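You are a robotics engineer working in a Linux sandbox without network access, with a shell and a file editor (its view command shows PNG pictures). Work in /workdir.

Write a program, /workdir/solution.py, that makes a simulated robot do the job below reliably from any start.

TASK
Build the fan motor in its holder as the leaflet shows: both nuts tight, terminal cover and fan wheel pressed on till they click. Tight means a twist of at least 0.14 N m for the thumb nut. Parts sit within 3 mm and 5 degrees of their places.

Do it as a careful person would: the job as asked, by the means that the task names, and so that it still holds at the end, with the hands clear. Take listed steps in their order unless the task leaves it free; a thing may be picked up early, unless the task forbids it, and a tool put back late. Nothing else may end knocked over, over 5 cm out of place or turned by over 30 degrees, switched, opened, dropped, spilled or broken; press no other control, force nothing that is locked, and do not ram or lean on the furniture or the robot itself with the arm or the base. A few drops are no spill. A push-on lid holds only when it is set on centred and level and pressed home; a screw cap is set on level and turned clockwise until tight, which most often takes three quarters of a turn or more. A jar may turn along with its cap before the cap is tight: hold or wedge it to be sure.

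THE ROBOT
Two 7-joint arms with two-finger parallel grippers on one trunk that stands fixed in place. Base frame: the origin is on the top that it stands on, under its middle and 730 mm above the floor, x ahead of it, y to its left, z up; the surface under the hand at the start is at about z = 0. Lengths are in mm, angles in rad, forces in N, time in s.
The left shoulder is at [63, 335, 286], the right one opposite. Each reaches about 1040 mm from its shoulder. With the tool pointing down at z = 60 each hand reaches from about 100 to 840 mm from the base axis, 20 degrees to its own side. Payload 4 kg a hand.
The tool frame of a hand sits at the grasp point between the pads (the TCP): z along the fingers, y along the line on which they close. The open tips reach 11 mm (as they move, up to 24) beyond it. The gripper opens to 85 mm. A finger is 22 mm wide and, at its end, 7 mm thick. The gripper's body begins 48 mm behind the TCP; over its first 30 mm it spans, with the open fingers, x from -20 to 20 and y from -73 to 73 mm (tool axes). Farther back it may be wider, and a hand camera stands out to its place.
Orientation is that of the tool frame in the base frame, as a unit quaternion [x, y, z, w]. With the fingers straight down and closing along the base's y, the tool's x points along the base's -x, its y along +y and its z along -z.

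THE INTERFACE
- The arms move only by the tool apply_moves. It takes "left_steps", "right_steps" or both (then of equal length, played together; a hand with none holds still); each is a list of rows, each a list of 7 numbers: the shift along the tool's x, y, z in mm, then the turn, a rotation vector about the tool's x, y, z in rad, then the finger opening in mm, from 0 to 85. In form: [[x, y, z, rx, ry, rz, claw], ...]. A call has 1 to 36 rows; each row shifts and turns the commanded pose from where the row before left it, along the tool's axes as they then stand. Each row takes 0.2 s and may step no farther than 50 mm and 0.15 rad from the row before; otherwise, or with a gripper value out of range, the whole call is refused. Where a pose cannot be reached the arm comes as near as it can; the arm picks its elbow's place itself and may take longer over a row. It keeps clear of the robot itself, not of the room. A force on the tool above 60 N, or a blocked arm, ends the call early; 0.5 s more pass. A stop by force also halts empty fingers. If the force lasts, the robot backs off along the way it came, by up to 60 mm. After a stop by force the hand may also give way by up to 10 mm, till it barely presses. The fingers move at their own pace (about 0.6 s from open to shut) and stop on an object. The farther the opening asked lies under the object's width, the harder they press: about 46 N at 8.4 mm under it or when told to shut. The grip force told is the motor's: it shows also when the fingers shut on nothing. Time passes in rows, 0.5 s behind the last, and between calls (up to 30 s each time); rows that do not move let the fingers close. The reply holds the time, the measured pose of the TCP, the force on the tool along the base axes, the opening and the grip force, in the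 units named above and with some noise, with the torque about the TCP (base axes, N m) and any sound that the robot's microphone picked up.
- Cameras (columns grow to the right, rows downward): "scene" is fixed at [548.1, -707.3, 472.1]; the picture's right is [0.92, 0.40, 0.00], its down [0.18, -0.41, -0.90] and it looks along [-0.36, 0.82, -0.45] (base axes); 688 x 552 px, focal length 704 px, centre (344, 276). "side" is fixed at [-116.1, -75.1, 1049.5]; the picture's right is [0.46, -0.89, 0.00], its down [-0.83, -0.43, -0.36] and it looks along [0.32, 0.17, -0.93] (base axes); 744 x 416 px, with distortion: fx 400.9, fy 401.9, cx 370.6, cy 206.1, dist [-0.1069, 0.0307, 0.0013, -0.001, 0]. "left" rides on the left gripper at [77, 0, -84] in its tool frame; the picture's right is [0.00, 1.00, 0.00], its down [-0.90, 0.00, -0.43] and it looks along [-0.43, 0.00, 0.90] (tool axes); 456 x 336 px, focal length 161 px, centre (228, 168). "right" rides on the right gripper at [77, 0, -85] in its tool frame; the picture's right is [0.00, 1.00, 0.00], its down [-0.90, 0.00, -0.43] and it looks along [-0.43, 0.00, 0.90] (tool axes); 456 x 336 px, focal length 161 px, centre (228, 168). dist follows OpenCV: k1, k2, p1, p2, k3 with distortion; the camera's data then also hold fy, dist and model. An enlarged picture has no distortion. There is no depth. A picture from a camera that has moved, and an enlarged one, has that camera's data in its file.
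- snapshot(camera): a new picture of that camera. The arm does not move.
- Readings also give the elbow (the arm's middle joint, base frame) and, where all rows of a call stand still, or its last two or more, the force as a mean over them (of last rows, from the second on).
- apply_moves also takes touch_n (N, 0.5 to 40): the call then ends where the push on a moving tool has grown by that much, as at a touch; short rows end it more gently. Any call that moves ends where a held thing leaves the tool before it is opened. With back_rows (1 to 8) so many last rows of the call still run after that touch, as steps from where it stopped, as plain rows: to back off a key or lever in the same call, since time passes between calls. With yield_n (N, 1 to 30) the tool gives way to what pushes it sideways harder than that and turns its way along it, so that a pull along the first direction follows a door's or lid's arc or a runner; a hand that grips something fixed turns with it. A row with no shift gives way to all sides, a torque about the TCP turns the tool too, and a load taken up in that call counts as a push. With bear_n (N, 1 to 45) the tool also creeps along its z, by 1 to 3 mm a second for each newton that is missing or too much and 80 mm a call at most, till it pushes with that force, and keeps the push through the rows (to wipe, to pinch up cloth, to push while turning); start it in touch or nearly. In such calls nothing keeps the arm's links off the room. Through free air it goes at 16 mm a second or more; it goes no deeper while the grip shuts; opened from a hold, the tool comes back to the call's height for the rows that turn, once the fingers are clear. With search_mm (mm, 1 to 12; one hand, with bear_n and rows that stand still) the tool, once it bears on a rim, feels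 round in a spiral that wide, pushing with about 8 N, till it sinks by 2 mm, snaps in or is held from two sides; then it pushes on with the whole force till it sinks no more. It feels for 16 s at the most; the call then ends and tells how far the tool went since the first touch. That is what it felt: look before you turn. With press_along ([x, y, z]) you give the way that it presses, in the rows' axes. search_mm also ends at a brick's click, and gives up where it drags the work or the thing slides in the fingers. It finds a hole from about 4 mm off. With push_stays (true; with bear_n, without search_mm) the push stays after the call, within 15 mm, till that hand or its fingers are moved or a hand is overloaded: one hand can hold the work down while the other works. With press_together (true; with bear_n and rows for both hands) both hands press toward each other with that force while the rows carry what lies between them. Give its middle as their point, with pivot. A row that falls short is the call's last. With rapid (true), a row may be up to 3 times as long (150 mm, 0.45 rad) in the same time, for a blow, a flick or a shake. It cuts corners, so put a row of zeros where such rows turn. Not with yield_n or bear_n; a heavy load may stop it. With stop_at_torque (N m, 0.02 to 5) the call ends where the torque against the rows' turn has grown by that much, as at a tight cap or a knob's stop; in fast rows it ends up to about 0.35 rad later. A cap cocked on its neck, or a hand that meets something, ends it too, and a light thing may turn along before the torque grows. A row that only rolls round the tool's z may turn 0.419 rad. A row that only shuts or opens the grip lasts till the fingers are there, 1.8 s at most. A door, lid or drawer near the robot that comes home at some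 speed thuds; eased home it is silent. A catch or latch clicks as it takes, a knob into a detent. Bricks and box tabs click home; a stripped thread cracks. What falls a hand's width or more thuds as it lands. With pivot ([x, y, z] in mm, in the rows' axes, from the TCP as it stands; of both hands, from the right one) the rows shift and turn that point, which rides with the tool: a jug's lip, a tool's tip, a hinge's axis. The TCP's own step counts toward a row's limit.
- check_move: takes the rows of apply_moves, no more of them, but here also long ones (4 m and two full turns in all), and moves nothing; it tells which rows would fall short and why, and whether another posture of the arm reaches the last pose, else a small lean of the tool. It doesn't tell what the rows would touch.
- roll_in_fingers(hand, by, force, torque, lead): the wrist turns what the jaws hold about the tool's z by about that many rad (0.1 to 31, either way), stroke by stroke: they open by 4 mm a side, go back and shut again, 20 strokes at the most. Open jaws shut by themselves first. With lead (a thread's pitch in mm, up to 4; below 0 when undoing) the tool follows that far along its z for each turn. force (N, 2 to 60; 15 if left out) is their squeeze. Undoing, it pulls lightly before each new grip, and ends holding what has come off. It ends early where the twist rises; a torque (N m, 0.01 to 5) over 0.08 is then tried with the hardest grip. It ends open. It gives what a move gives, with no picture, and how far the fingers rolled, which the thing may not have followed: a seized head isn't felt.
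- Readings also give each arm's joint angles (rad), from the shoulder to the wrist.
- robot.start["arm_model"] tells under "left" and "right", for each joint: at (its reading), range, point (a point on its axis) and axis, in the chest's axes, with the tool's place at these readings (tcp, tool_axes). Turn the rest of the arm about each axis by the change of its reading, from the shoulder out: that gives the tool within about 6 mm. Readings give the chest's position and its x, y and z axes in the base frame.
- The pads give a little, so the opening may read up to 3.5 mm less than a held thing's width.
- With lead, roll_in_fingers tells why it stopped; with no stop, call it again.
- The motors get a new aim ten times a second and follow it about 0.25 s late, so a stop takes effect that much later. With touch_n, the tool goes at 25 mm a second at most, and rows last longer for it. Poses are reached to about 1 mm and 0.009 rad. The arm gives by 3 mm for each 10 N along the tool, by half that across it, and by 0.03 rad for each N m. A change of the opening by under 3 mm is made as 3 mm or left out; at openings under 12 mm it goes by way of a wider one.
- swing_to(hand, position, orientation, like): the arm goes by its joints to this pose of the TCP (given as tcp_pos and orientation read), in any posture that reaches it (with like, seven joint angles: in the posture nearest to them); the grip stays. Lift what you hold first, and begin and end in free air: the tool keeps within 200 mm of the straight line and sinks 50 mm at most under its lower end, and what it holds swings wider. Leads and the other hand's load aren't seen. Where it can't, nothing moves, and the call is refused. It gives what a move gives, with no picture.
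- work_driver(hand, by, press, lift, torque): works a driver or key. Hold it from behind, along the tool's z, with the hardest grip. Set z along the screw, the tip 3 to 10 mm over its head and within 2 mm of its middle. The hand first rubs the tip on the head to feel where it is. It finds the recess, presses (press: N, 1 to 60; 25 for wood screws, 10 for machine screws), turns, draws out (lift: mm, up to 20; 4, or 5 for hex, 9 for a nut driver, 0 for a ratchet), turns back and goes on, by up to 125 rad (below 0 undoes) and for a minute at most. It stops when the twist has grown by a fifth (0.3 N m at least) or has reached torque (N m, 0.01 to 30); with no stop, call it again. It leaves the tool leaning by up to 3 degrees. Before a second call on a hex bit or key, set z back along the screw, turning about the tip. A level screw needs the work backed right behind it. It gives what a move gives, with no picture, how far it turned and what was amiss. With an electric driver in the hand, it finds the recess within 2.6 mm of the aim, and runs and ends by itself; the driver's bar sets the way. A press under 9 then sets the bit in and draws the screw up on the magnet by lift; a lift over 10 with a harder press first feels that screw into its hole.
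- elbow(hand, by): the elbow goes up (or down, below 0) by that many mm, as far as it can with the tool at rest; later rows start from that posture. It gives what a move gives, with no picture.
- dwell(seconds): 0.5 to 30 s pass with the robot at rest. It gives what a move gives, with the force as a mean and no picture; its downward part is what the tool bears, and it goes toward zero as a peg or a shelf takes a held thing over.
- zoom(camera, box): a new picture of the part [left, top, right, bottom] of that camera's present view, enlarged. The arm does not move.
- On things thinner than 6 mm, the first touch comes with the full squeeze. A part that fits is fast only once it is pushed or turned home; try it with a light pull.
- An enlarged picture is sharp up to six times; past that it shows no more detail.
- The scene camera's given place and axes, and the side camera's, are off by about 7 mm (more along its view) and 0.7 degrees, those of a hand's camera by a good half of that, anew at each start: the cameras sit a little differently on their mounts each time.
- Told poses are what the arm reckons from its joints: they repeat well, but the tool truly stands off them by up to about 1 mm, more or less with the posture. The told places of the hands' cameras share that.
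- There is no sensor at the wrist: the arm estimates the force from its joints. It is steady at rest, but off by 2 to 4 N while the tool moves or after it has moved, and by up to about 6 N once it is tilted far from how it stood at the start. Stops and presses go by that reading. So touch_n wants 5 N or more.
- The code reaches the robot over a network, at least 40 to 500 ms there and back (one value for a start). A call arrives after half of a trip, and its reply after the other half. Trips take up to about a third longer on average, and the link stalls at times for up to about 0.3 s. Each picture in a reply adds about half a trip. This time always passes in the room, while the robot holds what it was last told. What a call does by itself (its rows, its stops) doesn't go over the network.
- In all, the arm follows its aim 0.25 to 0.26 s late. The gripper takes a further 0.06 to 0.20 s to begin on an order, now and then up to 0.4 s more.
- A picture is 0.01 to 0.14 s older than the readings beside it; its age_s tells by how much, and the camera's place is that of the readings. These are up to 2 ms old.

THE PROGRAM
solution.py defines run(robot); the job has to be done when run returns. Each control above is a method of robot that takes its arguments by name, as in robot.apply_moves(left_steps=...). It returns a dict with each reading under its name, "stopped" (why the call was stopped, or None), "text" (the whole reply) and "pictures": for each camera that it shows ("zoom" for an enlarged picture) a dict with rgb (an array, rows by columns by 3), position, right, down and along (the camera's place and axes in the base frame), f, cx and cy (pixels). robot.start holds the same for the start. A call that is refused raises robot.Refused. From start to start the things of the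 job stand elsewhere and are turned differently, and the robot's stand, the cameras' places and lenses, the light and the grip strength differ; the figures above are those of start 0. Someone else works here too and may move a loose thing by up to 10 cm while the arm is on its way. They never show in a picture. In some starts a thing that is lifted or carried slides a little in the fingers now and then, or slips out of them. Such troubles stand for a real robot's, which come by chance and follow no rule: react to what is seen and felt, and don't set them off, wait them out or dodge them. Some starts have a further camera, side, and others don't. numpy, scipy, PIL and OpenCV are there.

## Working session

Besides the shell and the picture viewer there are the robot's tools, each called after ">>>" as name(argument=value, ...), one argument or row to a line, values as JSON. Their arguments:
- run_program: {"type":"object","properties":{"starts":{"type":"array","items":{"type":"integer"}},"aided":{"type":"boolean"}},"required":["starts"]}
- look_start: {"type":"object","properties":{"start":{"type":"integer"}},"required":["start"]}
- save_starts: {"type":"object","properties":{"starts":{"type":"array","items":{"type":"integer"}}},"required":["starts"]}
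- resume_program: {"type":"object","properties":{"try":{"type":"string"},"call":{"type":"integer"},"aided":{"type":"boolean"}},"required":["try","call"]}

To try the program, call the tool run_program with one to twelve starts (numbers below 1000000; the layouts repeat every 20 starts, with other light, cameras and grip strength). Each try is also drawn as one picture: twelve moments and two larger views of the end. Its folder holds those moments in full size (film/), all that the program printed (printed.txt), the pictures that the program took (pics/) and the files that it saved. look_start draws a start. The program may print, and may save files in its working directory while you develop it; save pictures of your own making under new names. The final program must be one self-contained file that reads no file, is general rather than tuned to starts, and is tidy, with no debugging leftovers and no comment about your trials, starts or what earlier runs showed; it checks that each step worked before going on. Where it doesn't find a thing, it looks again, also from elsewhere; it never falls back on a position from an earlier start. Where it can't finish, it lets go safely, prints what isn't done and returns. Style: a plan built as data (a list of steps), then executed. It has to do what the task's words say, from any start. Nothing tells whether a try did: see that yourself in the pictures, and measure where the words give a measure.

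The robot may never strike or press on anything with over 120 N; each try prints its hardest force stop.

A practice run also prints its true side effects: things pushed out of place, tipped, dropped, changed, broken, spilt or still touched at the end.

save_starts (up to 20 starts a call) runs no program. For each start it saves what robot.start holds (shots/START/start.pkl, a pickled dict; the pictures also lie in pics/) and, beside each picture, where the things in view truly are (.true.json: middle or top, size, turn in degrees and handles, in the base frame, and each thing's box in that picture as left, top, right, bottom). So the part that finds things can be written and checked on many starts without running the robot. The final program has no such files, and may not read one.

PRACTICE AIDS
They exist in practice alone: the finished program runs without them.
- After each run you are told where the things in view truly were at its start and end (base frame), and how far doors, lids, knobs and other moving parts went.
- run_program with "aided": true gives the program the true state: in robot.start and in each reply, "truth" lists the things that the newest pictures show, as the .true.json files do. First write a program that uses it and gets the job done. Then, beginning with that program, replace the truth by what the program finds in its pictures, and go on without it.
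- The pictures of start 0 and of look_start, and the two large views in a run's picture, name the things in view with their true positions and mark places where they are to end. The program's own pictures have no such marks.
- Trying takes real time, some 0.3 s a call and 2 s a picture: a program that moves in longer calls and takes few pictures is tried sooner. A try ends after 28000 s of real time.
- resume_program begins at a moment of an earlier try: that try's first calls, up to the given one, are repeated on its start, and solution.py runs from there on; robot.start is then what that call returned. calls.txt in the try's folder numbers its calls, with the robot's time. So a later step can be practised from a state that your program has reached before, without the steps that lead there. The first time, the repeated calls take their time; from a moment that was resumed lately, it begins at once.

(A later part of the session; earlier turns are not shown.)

```bash
cd /workdir; cat src/e_hands.py src/f_bench.py
```

```text
# ---------------------------------------------------------------- moving a hand and taking pictures

class Trouble(Exception):
    """A step did not go as planned."""


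class NoWay(Trouble):
    """A move cannot be made, and has not been begun."""


class Hand:
    """One arm with its gripper and camera. `readings` is shared by both hands and holds the last reply."""

    def __init__(self, robot, side, readings):
        self.robot, self.side, self.readings = robot, side, readings
        self.sign = 1 if side == "left" else -1
        self.arm = Arm(side, robot.start)
        self.aim = self.tool
        self.claw = 85.0
        self.lens = np.eye(4)
        self.holding = None
        self.sounds = ""
        self.park = shift(400, 370 * self.sign, 470) @ pointing_down(-0.7 * self.sign)
        self.park_joints = self.arm.solve(self.park)
        picture = robot.start["pictures"][side]
        self.mat = mat_tone(picture)
        self.wide = View(picture, np.eye(4), self.mat)

    @property
    def tool(self):
        pose = shift(*self.readings[self.side + "_tcp_pos"])
        pose[:3, :3] = Rotation.from_quat(self.readings[self.side + "_orientation"]).as_matrix()
        return pose

    @property
    def joints(self):
        return np.array(self.readings[self.side + "_joint angles"])

    @property
    def opening(self):
        return self.readings[self.side + "_gripper_width"]

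    @property
    def force(self):
        return np.array(self.readings[self.side + "_wrist_force"])

    @property
    def grips(self):
        return self.opening > 2 and self.readings[self.side + "_grip_force"] > 2.5

    @property
    def load(self):
        """Balls round the held part, in the tool frame."""
        return [placed(self.holding.pose, self.holding.shape.balls)] if self.holding else []

    def call(self, control, **arguments):
        try:
            reply = getattr(self.robot, control)(**arguments)
        except self.robot.Refused as refusal:
            raise NoWay(f"{control} was refused: {refusal}") from None
        self.readings.update(reply)
        self.sounds += str(reply.get("heard") or "")
        return reply

    def rows(self, start, goals, step):
        """Rows that lead in straight lines through the goals."""
        rows = []
        for goal in goals:
            spin = rotation_vector(inverse(start) @ goal)
            most_turn = 0.4 if np.hypot(*spin[:2]) < 1e-6 and distance(start, goal) < 1e-6 else 0.14
            count = int(np.ceil(max(1, distance(start, goal) / step, np.linalg.norm(spin) / most_turn)))
            stride = (goal[:3, 3] - start[:3, 3]) / count
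            for k in range(count):
                axes = (start @ turn(*(spin * k / count)))[:3, :3]
                rows.append([*map(float, stride @ axes), *map(float, spin / count), float(self.claw)])
            start = goal
        return rows

    def go(self, *goals, claw=None, step=40.0, rest=0, **options):
        """Moves through the tool poses and rests for some rows. Returns the reply."""
        self.claw = self.claw if claw is None else float(np.clip(claw, 0, 85))
        rows = self.rows(self.aim, goals, step) + [[0.0] * 6 + [self.claw]] * rest
        for first in range(0, len(rows), 36):
            reply = self.call("apply_moves", **{self.side + "_steps": rows[first:first + 36]}, **options)
            if reply["stopped"]:
                break
        self.aim = self.tool if reply["stopped"] or "bear_n" in options else (goals or [self.aim])[-1]
        return reply

    def glide(self, *goals, **options):
        """Moves through free air; any stop is trouble."""
        stopped = self.go(*goals, **options)["stopped"]
        if stopped or distance(self.tool, self.aim) > 5:
            self.aim = self.tool
            raise Trouble(stopped or f"the {self.side} arm fell short")

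    def rise(self, height):
        """Goes straight up till the TCP is at least that high. After a push, the first stretch only unloads the arm."""
        for _ in range(3):
            if self.aim[2, 3] < height - 1:
                stopped = self.go(shift(z=height - self.aim[2, 3]) @ self.aim, step=15, rest=1)["stopped"]
                if stopped:
                    raise Trouble(stopped)
                if distance(self.tool, self.aim) > 1.5:
                    self.aim = self.tool

    def swing(self, goal, joints):
        reply = self.call("swing_to", hand=self.side, position=goal[:3, 3].tolist(), like=joints.tolist(),
                          orientation=Rotation.from_matrix(goal[:3, :3]).as_quat().tolist())
        self.aim = self.tool if reply["stopped"] else goal
        if reply["stopped"]:
            raise Trouble(reply["stopped"])

    def zoom(self, corner, size):
        box = [float(edge) for edge in (*corner, *(corner + size))]
        return self.call("zoom", camera=self.side, box=box)["pictures"]["zoom"]

    def view(self, picture):
        axes = np.array([picture[name] for name in ("right", "down", "along")]).T
        tool = self.tool
        tool[:3, :3] = Rotation.from_matrix(axes @ CAMERA_MOUNT[:3, :3].T).as_matrix()
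        view = View(picture, tool @ CAMERA_MOUNT @ self.lens, self.mat, [(finger_shape(self.opening), tool)])
        view.tool = tool
        return view

    def overview(self):
        """Six enlarged pictures, joined to one of all that shows as far down as the fingers."""
        size = self.wide.size / 3
        tiles = [[self.zoom(size * (column, row), size) for column in range(3)] for row in range(2)]
        return self.view(dict(tiles[0][0], rgb=np.vstack([np.hstack([tile["rgb"] for tile in row]) for row in tiles])))

    def look(self, points, margin=5.0):
        """An enlarged picture that shows the points, with a margin in mm."""
        local = moved(inverse(self.tool @ CAMERA_MOUNT @ self.lens), points)
        pixels = self.wide.pixels(local)
        low, high = pixels.min(0), pixels.max(0)
        size = high - low + 2 * margin * self.wide.focal / max(local[:, 2].min(), 50)
        size = self.wide.size * np.clip((size / self.wide.size).max(), 1 / 6, 0.99)
        return self.view(self.zoom(np.clip((low + high - size) / 2, 0, self.wide.size - size), size))
# ---------------------------------------------------------------- the bench, and ways over it

CELL = 4.0
LEVELS = np.array([20, 28, 36, 48, *range(60, 300, 20), 340, 400, 500, 1000])
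VIAS = ((380, 170, 300), (250, 0, 200), (230, -150, 190))


@dataclass(eq=False)
class Thing:
    kind: str
    pose: np.ndarray

    @property
    def shape(self):
        return SHAPES[self.kind]

    @property
    def corners(self):
        return moved(self.pose, self.shape.corners)

    @property
    def middle(self):
        return moved(self.pose, self.shape.middle)

    def is_near(self, other, within):
        return self.kind == other.kind and np.linalg.norm(self.middle - other.middle) < within


class Bench:
    """What is known to lie where, and how a hand gets about without touching it.

    `motor` is the bracket's pose, `fitted` holds parts in the bracket's frame, `loose` those on the table,
    and `clutter` holds, for each of the LEVELS, a map of distances from all else that reaches up to it.
    """

    def __init__(self, robot):
        readings = dict(robot.start)
        self.hands = [Hand(robot, side, readings) for side in ("left", "right")]
        self.motor = None
        self.fitted = []
        self.loose = []
        self.clutter = None

    def other(self, hand):
        return self.hands[hand is self.hands[0]]

    @property
    def top(self):
        """The height of the motor as far as it is built."""
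        return max([STUD_TOP] + [part.pose[2, 3] + part.shape.height for part in self.fitted])

    def assembly(self):
        """Shapes and poses of the bracket and of the parts on it."""
        if self.motor is None:
            return []
        return [(SHAPES["bracket"], self.motor)] + [(part.shape, self.motor @ part.pose) for part in self.fitted]

    def solids(self, skip=None):
        return self.assembly() + [(thing.shape, thing.pose) for thing in self.loose if thing is not skip]

    def things_gap(self, balls, skip=None):
        """The least distance of the balls from the motor and the loose parts, up to 40 mm."""
        least = 40.0
        for shape, pose in self.solids(skip):
            local = moved(inverse(pose), balls[:, :3])
            near = np.linalg.norm(local - shape.middle, axis=1) - balls[:, 3] < shape.radius + 40
            if near.any():
                least = min(least, (shape.distance(local[near]) - balls[near, 3]).min())
        return least

    def room_gap(self, balls, skip=None):
        """The least distance of the balls from all that stands on the table."""
        if self.clutter is None:
            return self.things_gap(balls, skip)
        cells = np.clip(np.rint((balls[:, :2] - np.array(TABLE)[:, 0]) / CELL), 0, np.array(self.clutter.shape[:2]) - 1)
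        level = self.clutter[tuple(cells.astype(int).T)]
        gaps = np.hypot(level, np.maximum(balls[:, 2:3] - LEVELS, 0)).min(1) - balls[:, 3] - CELL / 2
        return min(gaps.min(), self.things_gap(balls, skip))

    def leeway(self, hand, joints, opening, load=(), planning=False):
        """The free space round an arm in this posture, in mm. Planning takes the other arm to be parked."""
        other = self.other(hand)
        tool, upper, fore = hand.arm.links(joints)
        balls = placed(tool, np.vstack([HAND_BALLS + (0, 0, 0, 5), finger_balls(opening), *load]))
        body = np.vstack([MAST_BALLS, other.arm.balls(tuple(other.park_joints if planning else other.joints))])
        return min((balls[:, 2] - balls[:, 3]).min(), self.room_gap(np.vstack([balls, fore])),
                   gap(np.vstack([balls, upper, fore]), body) - 12, gap(balls, hand.arm.column) - 12)

    def posture(self, hand, tool, opening):
        """Joint angles that reach the tool pose with nothing in the way, or None."""
        for elbow_out in (0, 80, -80):
            joints = hand.arm.solve(tool, elbow_out)
            if joints is not None and self.leeway(hand, joints, opening, planning=True) > 0:
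                return joints
        return None

    def straight(self, hand, joints, start, goal, opening, planning=False):
        """The joint angles at the end of a straight move, or None if it is out of reach or touches something."""
        count = int(distance(start, goal) / 15) + 1
        elbow_out = hand.arm.elbow_out(joints)
        for part in np.arange(1, count + 1) / count:
            joints = hand.arm.solve(shift(*(part * (goal - start)[:3, 3])) @ start, elbow_out, joints)
            if joints is None or self.leeway(hand, joints, opening, planning=planning) < 0:
                return None
        return joints

    def posture_above(self, hand, tool, opening, rise):
        """The posture that far above a tool pose, if the hand can go straight down from there, or None."""
        joints = self.posture(hand, tool, opening)
        if joints is not None:
            return self.straight(hand, joints, tool, shift(z=rise) @ tool, opening, planning=True)
        return None

    def sweep_is_clear(self, hand, start, end, margin):
        count = int(np.abs(end - start).max() / 0.04) + 2
        needed = np.minimum(2.5 * np.minimum(np.arange(count), np.arange(count)[::-1]), margin)
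        return all(self.leeway(hand, joints, hand.opening, hand.load) > needed[k]
                   for k, joints in enumerate(np.linspace(start, end, count)) if k)

    def raised(self, hand, pose, joints):
        """The pose and poses straight above it, with their postures, as far up as the way is free."""
        ladder = [(pose, joints)]
        for _ in range(5):
            joints = self.straight(hand, joints, pose, shift(z=35) @ pose, hand.opening)
            if joints is None or pose[2, 3] > 270:
                break
            pose = shift(z=35) @ pose
            ladder.append((pose, joints))
        return ladder

    def route(self, hand, goal, joints, rung):
        """The way to the goal: a pose straight above the hand, then poses and postures to swing to.

        A higher rung makes the swings begin and end higher up, and at last forces a detour.
        """
        ladders = self.raised(hand, hand.aim, hand.joints), self.raised(hand, goal, joints)
        ends = sorted(itertools.product(*(ladder[min(rung, len(ladder) - 1):] for ladder in ladders)),
                      key=lambda pair: pair[0][0][2, 3] + pair[1][0][2, 3])
        vias = [shift(x, y * hand.sign, z) @ pointing_down(np.pi - 0.6 * hand.sign) for x, y, z in VIAS]
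        detours = [[]] * (rung < 3) + [[(via, hand.arm.solve(via))] for via in vias]
        for margin, stops, (first, last) in itertools.product((15, 6, 0), detours, ends):
            postures = [posture for _, posture in (first, *stops, last)]
            if all(self.sweep_is_clear(hand, a, b, margin) for a, b in zip(postures, postures[1:])):
                return first[0], [*stops, last]
        raise NoWay(f"there is no free way for the {hand.side} hand")

    def follow(self, hand, goal, joints):
        for rung in (0, 2, 3):
            up, stops = self.route(hand, goal, joints, rung)
            hand.rise(up[2, 3])
            with contextlib.suppress(NoWay):
                for pose, posture in stops:
                    hand.swing(pose, posture)
                if distance(goal, hand.aim) > 1:
                    hand.glide(goal)
                return
        raise NoWay(f"the {hand.side} arm refuses every way")

    def park(self, hand):
        if distance(hand.tool, hand.park) > 10:
            self.follow(hand, hand.park, hand.park_joints)

    def travel(self, hand, goal, joints):
        """Takes the hand to a pose in free air, with the other hand out of the way."""
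        self.park(self.other(hand))
        self.follow(hand, goal, joints)
```

```bash
cd /workdir; cat tmp/calls.py tmp/fitpics.py tmp/ld.py tmp/surv.py tmp/dev.py; for k in 26 27 29 33; do echo == $k; cat runs/022_start$k/printed.txt | cut -c1-200 | head -30; done
```

```text
import sys,pickle,numpy as np
def show(run,a,b):
    d=pickle.load(open(f'runs/{run}/log.pkl','rb'))
    for i,e in list(enumerate(d['log'],1))[a-1:b]:
        r=e.get('reply',{}); kw=e['kw']
        side=kw.get('hand') or kw.get('camera') or ('left' if 'left_steps' in kw else 'right')
        rows=kw.get(side+'_steps')
        tr=[(t['name'].split()[-1],t['centre']) for t in (r.get('truth') or []) if isinstance(t,dict) and len(sys.argv)>4 and sys.argv[4] in t['name']]
        print(i,e['name'],side,len(rows) if rows else '',rows[-1][6] if rows else '','t',r.get('time'),r.get(side+'_tcp_pos'),'w',r.get(side+'_gripper_width'),'g',r.get(side+'_grip_force'),'F',r.get(side+'_wrist_force'),(r.get('stopped') or '')[-70:],r.get('heard') or '',tr or '',e.get('refused',''))
show(sys.argv[1],int(sys.argv[2]),int(sys.argv[3]))
import sys; sys.path.insert(0,'/workdir/tmp')
from ld import *
def fitpic(run,call,size=(456,336),which=-1,overlay=True):
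    run='/workdir/runs/'+run
    d,out=load(run); S=pickle.load(open(run+'/states.pkl','rb'))
    o=[o for o in out if o['call']==call][0]
    v=view(o); fs=[f for f in S['fits'] if f['call']==call]
    items=[]
    if fs and overlay:
        f=fs[which]; v.camera=f['camera']; v.blinds=[(v.blinds[0][0],f['tool'])]
        items=[(SHAPES[f['kind']],f['pose'],[(SHAPES[k],p) for k,p in f['others']])]
    return cv2.resize(draw(v,items,1,0.55,f"{run[-7:]} {call} "+(f"{fs[which]['who']} {fs[which]['support']:.2f}" if fs else '')),size)
if __name__=='__main__':
    a=sys.argv[2:]; mont([fitpic(*x.split(':')[:1],int(x.split(':')[1]),overlay=not x.endswith(':n')) for x in a],int(sys.argv[1]))
import pickle,glob,json,sys
sys.path.insert(0,'/workdir/tmp')
from sol import *
mat_tone=(lambda f,c={}: lambda p: c.setdefault(id(p['rgb']),(p,f(p)))[1] if id(p['rgb']) not in c else c[id(p['rgb'])][1])(mat_tone)
def load(run):
    d=pickle.load(open(run+'/log.pkl','rb'))
    files=[f for f in sorted(glob.glob(run+'/pics/*.png'),key=lambda f:int(f.split('/')[-1].split('_')[0])) if not f.split('/')[-1].startswith('000_')]
    out=[];R=dict(d['start']);k=0
    for i,e in enumerate(d['log']):
        if 'reply' not in e: continue
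        R.update({a:b for a,b in e['reply'].items() if a!='pictures'})
        for c,p in e['reply']['pictures'].items():
            p=dict(p);p['file']=files[k];k+=1
            side=e['kw'].get('camera')
            out.append(dict(mat=mat_tone(d['start']['pictures'][side]) if side in('left','right') else 0,pic=p,side=side,tag=e['tag'],R=dict(R),call=i+1,extra=e.get('extra')))
    return d,out
def told(p):
    T=shift(*p['position']);T[:3,:3]=Rotation.from_matrix(np.array([p[k] for k in('right','down','along')]).T).as_matrix();return T
def view(o,lens=np.eye(4),tcp=False):
    p=dict(o['pic']);p['rgb']=cv2.imread(p['file'])[:,:,::-1].copy()
    T=told(p)
    if o['side'] not in('left','right'): return View(p,T,0)
    tool=T@inverse(CAMERA_MOUNT)
    if tcp: tool[:3,3]=o['R'][o['side']+'_tcp_pos']
    v=View(p,tool@CAMERA_MOUNT@lens,o['mat'],[(finger_shape(o['R'][o['side']+'_gripper_width']),tool)]);v.tool=tool;return v
def draw(v,items,scale=1,gamma=0.7,text=''):
    im=(255*(v.rgb[:,:,::-1]/255.)**gamma).astype(np.uint8)
    im=cv2.resize(im,None,fx=scale,fy=scale,interpolation=cv2.INTER_CUBIC)
    for it in items:
        shape,pose=it[:2]
        e=v.edges(shape,pose,it[2] if len(it)>2 else ())
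        for u in (v.project(moved(pose,e[:,:3]))+0.5)*scale-0.5:
            cv2.circle(im,(int(u[0]*16),int(u[1]*16)),14 if scale>1 else 8,(255,0,255),-1,cv2.LINE_AA,4)
    if text: cv2.putText(im,text,(3,14),0,0.45,(0,255,255),1)
    return im
def truth(layout):
    T={}
    for f in sorted(glob.glob(f'/workdir/shots/{layout%20}/pics/*.true.json')):
        for t in json.load(open(f))['things']: T[(t['name'],tuple(t['centre']))]=t
    out=[]
    for t in T.values():
        k=t['name'].split()[-1].replace('wheel','fan')
        if k in SHAPES:
            P=standing(*t['centre'][:2],np.radians(t['yaw']))
            if k=='stator': P=P@shift(y=-19)
            if k=='bracket': P=P@shift(y=-15)
            out.append((k,P))
    return out
def mont(ims,cols,out='/workdir/tmp/m.png'):
    ims=list(ims)
    while len(ims)%cols: ims.append(np.zeros_like(ims[0]))
    cv2.imwrite(out,np.vstack([np.hstack(ims[i:i+cols]) for i in range(0,len(ims),cols)]))
np.set_printoptions(precision=2,suppress=True,linewidth=170)
# offline: sightings of a kind in the survey views of a run, per round.  surv.py RUN kind [first call]
import sys; sys.path.insert(0,'/workdir/tmp')
from ld import *
def overviews(run,first=0):
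    d,out=load(run); S=pickle.load(open(run+'/states.pkl','rb'))
    tiles=[o for o in out if o['tag']=='survey' and o['call']>=first]
    for k in range(0,len(tiles)-5,6):
        vs=[view(o,S['lens'][o['side']=='right']) for o in tiles[k:k+6]]; v=vs[0]
        rgb=np.vstack([np.hstack([x.rgb for x in vs[r:r+3]]) for r in (0,3)])
        w=View(dict(tiles[k]['pic'],rgb=rgb),v.camera,v.mat,v.blinds); w.tool=v.tool
        yield tiles[k]['call'],w
if __name__=='__main__':
    run,kind=sys.argv[1:3]; n=0
    for call,v in overviews('/workdir/runs/'+run,int(sys.argv[3])):
        f=[(s,k,p) for k,r in enumerate(rests(kind)) for s,p in sightings(v,kind,(),r)]; f.sort(key=lambda x:-x[0])
        print(call,' '.join('%.2f/%d(%.0f,%.0f)'%(s,k,*moved(p,SHAPES[kind].middle)[:2]) for s,k,p in f[:5])); n+=1
        if n>=int((sys.argv+[4])[4]): break
# ======== development overlay (not part of the final program)
import os as _os, sys as _sys
LOG=open('trace.txt','w')
def P(*a):
    print(*[np.round(x,2) if isinstance(x,(np.ndarray,float)) else x for x in a],file=LOG,flush=True)
np.set_printoptions(precision=2,suppress=True,linewidth=170)
G={}
def _name(shape): return [n for n,s in [*SHAPES.items(),*GRIPPED_SHAPES.items()] if s is shape][0]
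def _caller(n=2): return _sys._getframe(n).f_code.co_name
_refit=refit
def refit(views,shape,pose,*a,**k):
    f=_refit(views,shape,pose,*a,**k)
    if _caller()!='sightings':
        if _caller()!='inspect': P('   fit',_caller(),_name(shape),'pic',len(G['r'].log),f.values[:3],np.degrees(f.values[3:]).round(1),'sup',f.support,f.count)
        G['fits'].append(dict(call=len(G['r'].log),who=_caller(),kind=_name(shape),start=pose,pose=f.pose,support=f.support,camera=views[0].camera,tool=views[0].tool,
            others=[(_name(s),p) for s,p in (a[1] if len(a)>1 else ())]))
    return f
_fe=fit_edges
def fit_edges(*a,**k):
    f=_fe(*a,**k)
    if _caller() in('watch_motor','calibrate'): P('   fit',_caller(),'pic',len(G['r'].log),f.values[:3],np.degrees(f.values[3:6]).round(2),f.values[6:8],'sup',f.support,f.count)
    return f
_lk=likeness
def likeness(*a,**k):
    s=_lk(*a,**k)
    if _caller() not in('sightings','<listcomp>','inspect'): P('     likeness',float(s))
    return s
_call=Hand.call
def _hc(h,control,**kw):
    r=_call(h,control,**kw)
    if control!='zoom' and (r['stopped'] or r.get('heard') or 'bear_n' in kw or control=='roll_in_fingers'):
        B=G['B']; part=h.tool@h.holding.pose if h.holding else h.tool
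        if B.motor is not None: part=inverse(B.motor)@part
        ex=[l for l in r['text'].split('\n') if not l.startswith(('left','right','time','chest','stopped in','heard'))]
        P('   >',len(G['r'].log),_caller(3),{k:v for k,v in kw.items() if k in('touch_n','bear_n')},'at',part[:3,3].round(1),'F',h.force,'w',h.opening,(r['stopped'] or '').split('):')[-1][:60],r.get('heard') or '',' '.join(ex)[:150])
    return r
Hand.call=_hc
_pick=Carrier.pick
def _pk2(s,g):
    P('  pick',g.thing.kind,g.hand.side,g.thing.pose[:3,3].round(),'lean',round(180-np.degrees(tilt(g.thing.pose@g.tool))),round(180-np.degrees(tilt(g.goal@g.tool))),'w',g.grip.width,g.grip.at,'cost',g.cost,'call',len(G['r'].log),'staging'*bool(distance(g.goal,s.motor@shift(z=50))>70))
    _pick(s,g); P('    holds',g.hand.opening,g.hand.readings[g.hand.side+'_grip_force'])
Carrier.pick=_pk2
_ts=Scout.take_stock
def _ts2(s,w,**k):
    m=bool(s.missing); _ts(s,w,**k)
    if w.start or (k and m): P('  stock',len(s.views),' '.join(f"{t.kind}({t.middle[0]:.0f},{t.middle[1]:.0f}{'/%.0f'%np.degrees(tilt(t.pose)) if t.pose[2,2]<.99 else ''})" for t in s.loose),'MISSING'*bool(s.missing),dict(s.missing) or '')
Scout.take_stock=_ts2
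_hom=Builder.height_on_motor
def _hom2(*a,**k):
    h=_hom(*a,**k); P('     height',h); return h
Builder.height_on_motor=_hom2
_in=Scout.inspect
def _in2(s,t):
    n=len(G['fits']); a=len(G['r'].log); G['r'].tag='inspect'
    try: _in(s,t)
    finally:
        G['r'].tag=''; best={}
        for f in G['fits'][n:]:
            k=round(np.degrees(tilt(f['start']))),round(abs(f['start'][2,0]),1); best[k]=max(best.get(k,0),round(f['support'],2))
        P('  inspect',t.kind,'calls',a,len(G['r'].log),'->',t.middle.round(1),'tilt',round(np.degrees(tilt(t.pose))),best)
Scout.inspect=_in2
_lr=Scout.look_round
def _lr2(s):
    G['r'].tag='survey'; _lr(s); G['r'].tag=''
Scout.look_round=_lr2
_lg=Carrier.let_go
def _lg2(s):
    if _caller()=='carry_out': _save(s,'r%d'%len(G['r'].log))
    _lg(s)
Carrier.let_go=_lg2
_print=print
def print(*a,**k):
    _print(*a,**k) if 'file' in k else (_print('[%d]'%len(G['r'].log),*[str(x)[:160] for x in a]),_print('!!',len(G['r'].log),*a,file=LOG,flush=True))
def _save(B,name):
    G['states'][name]=_pk.dumps(dict(index=G['i'],call=len(G['r'].log)+G['base'],motor=B.motor,fitted=[(t.kind,t.pose) for t in B.fitted],loose=[(t.kind,t.pose) for t in B.loose],
      readings={k:v for k,v in B.hands[0].readings.items() if k not in('pictures','arm_model')},hands=[(h.lens,h.aim,h.claw,h.sounds,h.holding and (h.holding.kind,h.holding.pose)) for h in B.hands]))
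_co=Builder.carry_out
def _co2(B,step):
    G['B']=B; G['i']=[s is step for s in PLAN].index(True); R=G.get('resume')
    if R:
        if G['i']<R['index']: return
        G['resume']=None; B.motor=R['motor']; B.fitted=[Thing(*x) for x in R['fitted']]; B.loose=[Thing(*x) for x in R['loose']]; B.clutter=R['clutter']
        B.hands[0].readings.update(R['readings']); B.hands[0].readings.update(G['now'])
        for h,(l,a,c,so,ho) in zip(B.hands,R['hands']): h.lens,h.aim,h.claw,h.sounds,h.holding=l,a,c,so,ho and Thing(*ho)
        if R['name'][0]=='r':
            act=getattr(B,step.action)
            def first(st): delattr(B,step.action); raise Trouble('resumed')
            setattr(B,step.action,first)
    _save(B,'s%d'%G['i']); P('STEP',G['i'],str(step),'call',len(G['r'].log),'t',B.hands[0].readings['time'])
    _co(B,step)
    if G['i']>=STOP_AFTER: raise KeyboardInterrupt
Builder.carry_out=_co2
_run=run
STOP_AFTER=99; RESUME=None
def run(robot):
    robot=G['r']=Recorder(robot); G.update(states={},fits=[],base=0)
    if RESUME:
        D=_pk.load(open(f'/workdir/runs/{RESUME[0]}/states.pkl','rb')); G['now']={k:v for k,v in robot.start.items() if k!='pictures'}
        G['resume']=_pk.loads(D['states'][RESUME[1]])|dict(clutter=None if D['clutter'] is None else D['clutter'].astype(float),name=RESUME[1]); G['base']=G['resume']['call']
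        robot.start=_pk.load(open(f'/workdir/runs/{RESUME[0]}/log.pkl','rb'))['start']
    try: _run(robot)
    except KeyboardInterrupt: pass
    except Exception: _tb.print_exc(file=LOG); LOG.flush(); print('CRASH',_tb.format_exc()[-300:])
    finally:
        robot.dump(); B=G['B']; P('END t',B.hands[0].readings['time'],'cpu',_time.process_time(),'MB',__import__('resource').getrusage(0).ru_maxrss//1024)
        _pk.dump(dict(states=G['states'],fits=G['fits'],clutter=None if B.clutter is None else B.clutter.clip(-5,120).astype(np.int8),lens=[h.lens for h in B.hands]),open('states.pkl','wb'))
== 26
[100] slide on bush: stopped (left hand): the held thing left the tool; the commanded pose is now the measured one
[212] slide on bush: the bush is not where it was seen
[325] slide on bush: the bush is not where it was seen
[432] slide on bush: no bush is in sight
[543] slide on bush: the bush is not where it was seen
[662] slide on bush: the bush is not where it was seen
[775] slide on bush: the bush is not where it was seen
[775] slide on bush failed 7 times. Not done: slide on bush, slide on bridge, slide on stator, slide on rotor, slide on spacer, slide on spacer, slide on collar, slide on strap, slide on nut, screw ti
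== 27
[77] slide on bush: stopped (right hand): the held thing left the tool; the commanded pose is now the measured one
[166] slide on bush: the bush is not where it was seen
[288] slide on bush: the bush is not where it was seen
[422] slide on bush: the bush is not where it was seen
[563] slide on bush: no bush is in sight
[666] slide on bush: no bush is in sight
[787] slide on bush: the bush is not where it was seen
[894] slide on bush: no bush is in sight
[1001] slide on bush: no bush is in sight
[1108] slide on bush: no bush is in sight
[1226] slide on bush: the bush is not where it was seen
[1226] slide on bush failed 7 times. Not done: slide on bush, slide on bridge, slide on stator, slide on rotor, slide on spacer, slide on spacer, slide on collar, slide on strap, slide on nut, screw t
== 29
[106] slide on bush: the bush does not show at its seat
[200] slide on bush: the bush is not where it was seen
[328] slide on bush: the bush is not where it was seen
[456] slide on bush: the bush is not where it was seen
[600] slide on bush: no bush is in sight
[714] slide on bush: the bush is not where it was seen
[827] slide on bush: the bush is not where it was seen
[935] slide on bush: no bush is in sight
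[1042] slide on bush: no bush is in sight
[1149] slide on bush: no bush is in sight
[1270] slide on bush: the bush is not where it was seen
[1270] slide on bush failed 7 times. Not done: slide on bush, slide on bridge, slide on stator, slide on rotor, slide on spacer, slide on spacer, slide on collar, slide on strap, slide on nut, screw t
== 33
[110] slide on bush: the bush does not show at its seat
[228] slide on bush: the bush is not where it was seen
[345] slide on bush: the bush is not where it was seen
[453] slide on bush: no bush is in sight
[574] slide on bush: the bush is not where it was seen
[692] slide on bush: the bush is not where it was seen
[810] slide on bush: the bush is not where it was seen
[810] slide on bush failed 7 times. Not done: slide on bush, slide on bridge, slide on stator, slide on rotor, slide on spacer, slide on spacer, slide on collar, slide on strap, slide on nut, screw ti
```

```bash
cd /workdir; python tmp/calls.py 022_start29 86 106 bush | cut -c1-260; echo; python tmp/calls.py 022_start33 90 110 bush | cut -c1-260; sed -n 1,40p runs/022_start29/trace.txt | cut -c1-200
```

```text
86 apply_moves left 4 11.0 t 212.0 [289.3, 91.4, 128.8] w 14.8 g 16.8 F [0.8, 0.6, 0.4]   [('bush', [180.0, 133.0, 6.0]), ('bush', [290.0, 91.0, 110.0])] 
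87 zoom left   t None None w None g None F None   [('bush', [180.0, 133.0, 6.0]), ('bush', [290.0, 91.0, 110.0])] 
88 zoom left   t None None w None g None F None   [('bush', [180.0, 133.0, 6.0]), ('bush', [290.0, 91.0, 110.0])] 
89 apply_moves left 5 11.0 t 214.0 [289.8, 91.2, 121.0] w 14.8 g 16.7 F [-0.5, -0.1, 1.6]   [('bush', [180.0, 133.0, 6.0]), ('bush', [290.0, 91.0, 102.0])] 
90 apply_moves left 36 11.0 t 216.2 [289.5, 92.2, 116.4] w 14.8 g 16.0 F [-2.3, -0.5, 1.0] ommanded pose now lies on the row's line, as far along as the tool got  [('bush', [180.0, 133.0, 6.0]), ('bush', [290.0, 92.0, 97.0])] 
91 apply_moves left 3 11.0 t 233.5 [288.0, 92.8, 112.5] w 14.8 g 16.3 F [0.1, -5.1, 8.0]   [('bush', [180.0, 133.0, 6.0]), ('bush', [289.0, 93.0, 94.0])] 
92 apply_moves left 3 11.0 t 250.3 [289.8, 94.3, 112.6] w 14.8 g 16.0 F [-6.4, -4.9, 7.2]   [('bush', [180.0, 133.0, 6.0]), ('bush', [290.0, 94.0, 94.0])] 
93 apply_moves left 2 11.0 t 251.3 [292.1, 96.6, 124.7] w 14.8 g 16.3 F [-1.2, -0.1, -0.1]   [('bush', [180.0, 133.0, 6.0]), ('bush', [292.0, 97.0, 106.0])] 
94 apply_moves left 2 11.0 t 252.3 [291.8, 96.9, 126.3] w 14.8 g 16.3 F [-1.6, 0.1, -0.7]   [('bush', [180.0, 133.0, 6.0]), ('bush', [292.0, 97.0, 108.0])] 
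95 apply_moves left 4 11.0 t 253.8 [289.6, 91.8, 128.7] w 14.8 g 16.7 F [-1.4, 0.2, 1.0]   [('bush', [180.0, 133.0, 6.0]), ('bush', [290.0, 92.0, 111.0])] 
96 zoom left   t None None w None g None F None   [('bush', [180.0, 133.0, 6.0]), ('bush', [290.0, 92.0, 110.0])] 
97 zoom left   t None None w None g None F None   [('bush', [180.0, 133.0, 6.0]), ('bush', [290.0, 92.0, 110.0])] 
98 apply_moves left 5 11.0 t 255.8 [289.6, 91.5, 120.8] w 14.8 g 16.3 F [-1.5, 0.7, 2.7]   [('bush', [180.0, 133.0, 6.0]), ('bush', [290.0, 92.0, 103.0])] 
99 apply_moves left 36 11.0 t 258.1 [289.4, 92.2, 115.7] w 14.8 g 16.5 F [-0.6, 0.3, 1.1] ommanded pose now lies on the row's line, as far along as the tool got  [('bush', [180.0, 133.0, 6.0]), ('bush', [289.0, 92.0, 98.0])] 
100 apply_moves left 3 11.0 t 268.0 [287.5, 95.4, 112.9] w 14.8 g 16.6 F [-0.7, -1.2, 1.8]  or is held from two sides; the commanded pose is now the measured one  [('bush', [180.0, 133.0, 6.0]), ('bush', [288.0, 95.0, 95.0])] 
101 apply_moves left 3 11.0 t 276.4 [284.5, 98.8, 41.1] w 14.8 g 16.6 F [-0.8, 0.0, 1.9]  or is held from two sides; the commanded pose is now the measured one  [('bush', [180.0, 133.0, 6.0]), ('bush', [285.0, 99.0, 24.0])] 
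102 apply_moves left 2 24.0 t 277.6 [284.5, 98.8, 41.0] w 24.4 g 0.2 F [-0.5, -0.7, 0.7]   [('bush', [180.0, 133.0, 6.0]), ('bush', [285.0, 98.0, 23.0])] 
103 apply_moves left 8 24.0 t 279.8 [284.7, 99.0, 136.4] w 24.4 g 0.0 F [-0.4, 0.8, 1.1]   [('bush', [180.0, 133.0, 6.0]), ('bush', [285.0, 98.0, 23.0])] 
104 apply_moves left 2 24.0 t 280.9 [284.6, 99.0, 136.1] w 24.4 g 0.1 F [-0.6, 1.2, 0.9]   [('bush', [180.0, 133.0, 6.0]), ('bush', [285.0, 98.0, 23.0])] 
105 zoom left   t None None w None g None F None   [('bush', [180.0, 133.0, 6.0]), ('bush', [285.0, 98.0, 23.0])] 
106 zoom left   t None None w None g None F None   [('bush', [180.0, 133.0, 6.0]), ('bush', [285.0, 98.0, 23.0])] 

90 apply_moves left 2 27.0 t 192.1 [378.5, 241.0, 113.3] w 27.2 g 0.0 F [0.3, 0.6, -0.3]   [('bush', [378.0, 241.0, 6.0]), ('bush', [339.0, -62.0, 20.0])] 
91 zoom left   t None None w None g None F None   [('bush', [378.0, 241.0, 6.0]), ('bush', [339.0, -62.0, 20.0])] 
92 apply_moves left 3 27.0 t 193.4 [377.9, 240.8, 41.9] w 27.2 g 0.1 F [0.8, -0.2, -0.9]   [('bush', [378.0, 241.0, 6.0]), ('bush', [339.0, -62.0, 20.0])] 
93 apply_moves left 5 27.0 t 195.0 [377.7, 240.4, 28.5] w 27.2 g 0.1 F [0.0, 0.2, -1.1]   [('bush', [378.0, 241.0, 6.0]), ('bush', [339.0, -62.0, 20.0])] 
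94 apply_moves left 3 11.0 t 196.6 [377.7, 240.3, 28.6] w 13.1 g 21.9 F [-0.1, 0.6, -0.3]   [('bush', [377.0, 241.0, 6.0]), ('bush', [339.0, -62.0, 20.0])] 
95 zoom left   t None None w None g None F None   [('bush', [377.0, 241.0, 6.0]), ('bush', [339.0, -62.0, 20.0])] 
96 apply_moves left 3 11.0 t 197.9 [377.3, 240.5, 40.6] w 13.1 g 22.6 F [1.7, 0.7, -1.1]   [('bush', [377.0, 242.0, 18.0]), ('bush', [339.0, -62.0, 20.0])] 
97 apply_moves left 3 11.0 t 199.2 [377.5, 240.0, 113.9] w 13.1 g 23.0 F [0.4, 1.0, 0.2]   [('bush', [377.0, 241.0, 91.0]), ('bush', [339.0, -62.0, 20.0])] 
98 swing_to left   t 201.8 [338.1, -119.0, 131.6] w 13.1 g 23.1 F [0.3, 0.2, 0.0]   [('bush', [339.0, -118.0, 109.0]), ('bush', [339.0, -62.0, 20.0])] 
99 apply_moves left 4 11.0 t 203.2 [338.6, -118.1, 132.4] w 13.1 g 22.0 F [0.2, 0.1, -0.7]   [('bush', [339.0, -117.0, 110.0]), ('bush', [339.0, -62.0, 20.0])] 
100 zoom left   t None None w None g None F None   [('bush', [339.0, -117.0, 110.0]), ('bush', [339.0, -62.0, 20.0])] 
101 zoom left   t None None w None g None F None   [('bush', [339.0, -117.0, 110.0]), ('bush', [339.0, -62.0, 20.0])] 
102 apply_moves left 5 11.0 t 205.1 [338.8, -115.7, 121.6] w 13.1 g 23.2 F [0.3, 0.6, -0.6]   [('bush', [340.0, -115.0, 99.0]), ('bush', [339.0, -62.0, 20.0])] 
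103 apply_moves left 36 11.0 t 207.1 [338.7, -115.9, 119.8] w 13.1 g 22.7 F [0.8, -0.6, 0.3] ommanded pose now lies on the row's line, as far along as the tool got  [('bush', [340.0, -116.0, 97.0]), ('bush', [339.0, -62.0, 20.0])] 
104 apply_moves left 3 11.0 t 224.3 [328.5, -109.7, 114.5] w 13.1 g 19.1 F [-1.6, 2.3, 7.3]   [('bush', [330.0, -110.0, 94.0]), ('bush', [338.0, -63.0, 20.0])] 
105 apply_moves left 3 11.0 t 234.6 [333.4, -106.2, 40.5] w 13.1 g 19.4 F [0.2, -0.1, 0.1]  or is held from two sides; the commanded pose is now the measured one  [('bush', [335.0, -106.0, 20.0]), ('bush', [338.0, -62.0, 20.0])] 
106 apply_moves left 2 24.0 t 235.8 [333.4, -106.2, 40.5] w 23.9 g 0.2 F [0.4, 0.0, -0.4]   [('bush', [335.0, -106.0, 20.0]), ('bush', [338.0, -62.0, 20.0])] 
107 apply_moves left 8 24.0 t 237.9 [333.6, -106.1, 137.0] w 23.9 g 0.0 F [1.9, 0.1, -0.3]   [('bush', [335.0, -106.0, 20.0]), ('bush', [338.0, -62.0, 20.0])] 
108 apply_moves left 2 24.0 t 238.9 [333.5, -106.0, 136.6] w 23.9 g 0.1 F [2.2, 0.2, -0.4]   [('bush', [335.0, -106.0, 20.0]), ('bush', [338.0, -62.0, 20.0])] 
109 zoom left   t None None w None g None F None   [('bush', [335.0, -106.0, 20.0]), ('bush', [338.0, -62.0, 20.0])] 
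110 zoom left   t None None w None g None F None   [('bush', [335.0, -106.0, 20.0]), ('bush', [338.0, -62.0, 20.0])] 
STEP 0 find bracket call 0 t 0.0
   fit calibrate pic 49 [ 1.76 -2.72 -2.03] [-0.36 -0.25  0.61] [0.32 0.37] sup 0.85 1899
   fit calibrate pic 65 [-0.34 -4.08  6.69] [0.35 0.14 0.67] [-0.04  0.65] sup 0.92 1882
STEP 1 find parts call 65 t 148.6
  stock 4 stator(385,216) cover(381,-117) nut(323,-64) spacer(434,137) nut(300,196) spacer(428,92) collar(256,176) bridge(171,-1) fan(326,-230) bush(365,309) bush(179,133) strap(48,-241) rotor(224,311
STEP 2 slide on bush call 65 t 148.6
  pick bush left [365. 309.   0.] lean 0 0 w 16 (0.0, 0.0) cost 0.27 call 65 
   fit pick bush pic 69 [ 0.3 -0.4  0. ] [0. 0. 0.] sup 0.98 96
   fit pick bush pic 73 [0.12 0.08 0.  ] [0. 0. 0.] sup 0.61 73
    holds 14.4 14.3
   fit watch_held bush pic 78 [-0.16  0.05 -0.  ] [ 0.  0. -0.] sup 0.59 73
   fit watch_held bush pic 78 [ 0.09  0.01 -0.11] [-0.  -0.5 -0. ] sup 0.77 71
   fit watch_motor pic 79 [0.13 0.1  0.12] [ 0.    0.   -0.03] [] sup 0.91 436
   > 81 lower {'touch_n': 12} at [-28.2   0.7  94.5] F [1.1 1.  2.3] w 14.4  the force on the tool changed by as much as was asked; the   
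   > 82 lower {'bear_n': 14} at [-29.1  -1.   88. ] F [0.3 1.  1.9] w 14.8  it sank and bears again, or is held from two sides; the com  the left tool went since the first touch: [-1.4, 1.3, -6.4]
   > 83 lower {'bear_n': 14} at [-29.9   1.   87.7] F [-3.5 -6.9  6.5] w 14.8   the left tool went since the first touch: [1.8, 0.7, -0.3]
   fit watch_held bush pic 87 [-0.07 -0.    0.03] [0. 0. 0.] sup 0.37 88
   fit watch_held bush pic 87 [-0.1   0.14  0.21] [-0.  -0.4 -0. ] sup 0.42 89
   fit watch_motor pic 88 [-0.68  0.64  0.12] [0. 0. 0.] [] sup 0.93 401
   > 90 lower {'touch_n': 12} at [-28.6   0.2  91. ] F [-2.3 -0.5  1. ] w 14.8  the force on the tool changed by as much as was asked; the   
   > 91 lower {'bear_n': 14} at [-29.   -1.3  87.2] F [ 0.1 -5.1  8. ] w 14.8   the left tool went since the first touch: [-1.5, 1.0, -4.1]
   > 92 lower {'bear_n': 14} at [-30.8   0.4  87.2] F [-6.4 -4.9  7.2] w 14.8   the left tool went since the first touch: [1.6, 1.7, 0.2]
   fit watch_held bush pic 96 [0.07 0.11 0.  ] [ 0. -0.  0.] sup 0.42 90
   fit watch_held bush pic 96 [-0.01  0.03 -0.08] [ 0.  -0.3 -0. ] sup 0.5 82
   fit watch_motor pic 97 [0.08 0.04 0.08] [0.   0.   0.03] [] sup 0.92 399
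   > 99 lower {'touch_n': 12} at [-28.6  -0.2  90.3] F [-0.6  0.3  1.1] w 14.8  the force on the tool changed by as much as was asked; the   
   > 100 lower {'bear_n': 14} at [-31.4  -1.8  87.5] F [-0.7 -1.2  1.8] w 14.8  it sank and bears again, or is held from two sides; the com  the left tool went since the first touch: [-1.8, 3.1, -3.0]
   > 101 lower {'bear_n': 14} at [-34.8  -4.8  15.7] F [-0.8  0.   1.9] w 14.8  it sank and bears again, or is held from two sides; the com  the left tool went since the first touch: [-3.3, 3.6, -71.1
   fit watch_motor pic 105 [ 1.35 -0.28 -0.07] [0.   0.   0.04] [] sup 0.91 340
   fit height_on_motor bush pic 106 [-0.08  0.15  1.23] [-0. -0.  0.] sup 0.11 77
     likeness 0.03
   fit height_on_motor bush pic 106 [-0.01  0.05  0.52] [-0.  0.  0.] sup 0.14 73
     likeness 0.03
     height None
!! 106 slide on bush: the bush does not show at its seat
   fit watch_motor pic 111 [ 0.16 -0.07  0.27] [0.   0.   0.02] [] sup 0.94 382
   fit height_on_motor bush pic 112 [0.05 0.1  0.69] [-0.  0.  0.] sup 0.16 80
     likeness 0.04
   fit height_on_motor bush pic 112 [0.04 0.08 0.61] [0. 0. 0.] sup 0.17 80
     likeness 0.06
```

```bash
cd /workdir; sed -n 1,36p runs/022_start33/trace.txt | cut -c1-200; python tmp/fitpics.py 3 022_start33:95 022_start33:100 022_start33:100:n 022_start29:73:n 022_start29:78:n 022_start29:87:n
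```

```text
STEP 0 find bracket call 0 t 0.0
   fit calibrate pic 49 [0.15 2.2  4.66] [0.1  0.33 0.41] [ 0.65 -0.66] sup 0.93 1906
   fit calibrate pic 65 [ 3.92 -1.6   4.94] [-0.31 -0.07  0.08] [ 0.77 -0.33] sup 0.93 1890
STEP 1 find parts call 65 t 141.0
  stock 4 bridge(450,161) cover(215,-90) strap(306,-209) nut(394,-232) spacer(267,81) nut(197,-324) collar(348,-249) spacer(172,125) bush(178,-3) fan(417,-373) bush(378,241) stator(155,231) rotor(477,
STEP 2 slide on bush call 65 t 141.0
  pick bush left [178.  -3.   0.] lean 0 0 w 16 (0.0, 0.0) cost 0.15 call 65 
   fit pick bush pic 69 [ 0.07 -0.44  0.  ] [0. 0. 0.] sup 0.95 96
   fit pick bush pic 73 [-0.12 -0.09  0.  ] [0. 0. 0.] sup 0.68 63
    holds 13.7 22.5
   fit watch_held bush pic 78 [0.01 0.02 0.  ] [-0. -0. -0.] sup 0.69 63
   fit watch_held bush pic 78 [-0.09  0.03 -0.04] [ 0.   0.7 -0. ] sup 0.73 63
   fit watch_motor pic 79 [-0.04 -0.02 -0.08] [ 0.    0.   -0.02] [] sup 0.92 438
   > 82 lower {'touch_n': 12} at [-27.5   0.1  14.8] F [ 1.2  0.8 -0.2] w 14.8  the force on the tool changed by as much as was asked; the   
   fit watch_motor pic 86 [ 0.09  0.1  -0.02] [ 0.    0.   -0.18] [] sup 0.92 381
   fit height_on_motor bush pic 87 [ 0.12  0.02 -0.62] [-0.  0.  0.] sup 0.96 54
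     likeness 0.94
   fit height_on_motor bush pic 87 [-0.54 -0.15 -1.24] [ 0.  -0.1  0. ] sup 0.66 53
     likeness 0.6
     height -0.62
STEP 3 slide on bush call 87 t 186.7
  pick bush left [378. 241.   0.] lean 0 0 w 16 (0.0, 0.0) cost 0.15 call 87 
   fit pick bush pic 91 [ 0.25 -0.46  0.  ] [0. 0. 0.] sup 0.96 96
   fit pick bush pic 95 [ 0.11 -0.25  0.  ] [0. 0. 0.] sup 0.71 59
    holds 13.1 23.0
   fit watch_held bush pic 100 [ 0.04 -0.04 -0.  ] [ 0. -0.  0.] sup 0.67 59
   fit watch_held bush pic 100 [ 0.09  0.12 -0.  ] [-0.  -0.5 -0. ] sup 0.84 61
   fit watch_motor pic 101 [0.25 0.04 0.3 ] [0.   0.   0.03] [] sup 0.87 380
   > 103 lower {'touch_n': 12} at [28.2  0.2 94.1] F [ 0.8 -0.6  0.3] w 13.1  the force on the tool changed by as much as was asked; the   
   > 104 lower {'bear_n': 14} at [22.6 -9.4 88.9] F [-1.6  2.3  7.3] w 13.1   the left tool went since the first touch: [-10.6, 6.1, -5.1]
   > 105 lower {'bear_n': 14} at [18.7 -4.9 14.8] F [ 0.2 -0.1  0.1] w 13.1  it sank and bears again, or is held from two sides; the com  the left tool went since the first touch: [5.0, 3.4, -74.2]
   fit watch_motor pic 109 [-0.3  -1.12  0.14] [0.   0.   0.17] [] sup 0.91 389
   fit height_on_motor bush pic 110 [-0.05 -0.17 -1.46] [ 0. -0.  0.] sup 0.15 83
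     likeness 0.03
   fit height_on_motor bush pic 110 [-0.04  0.01  0.02] [-0. -0.  0.] sup 0.16 70
     likeness 0.04
```

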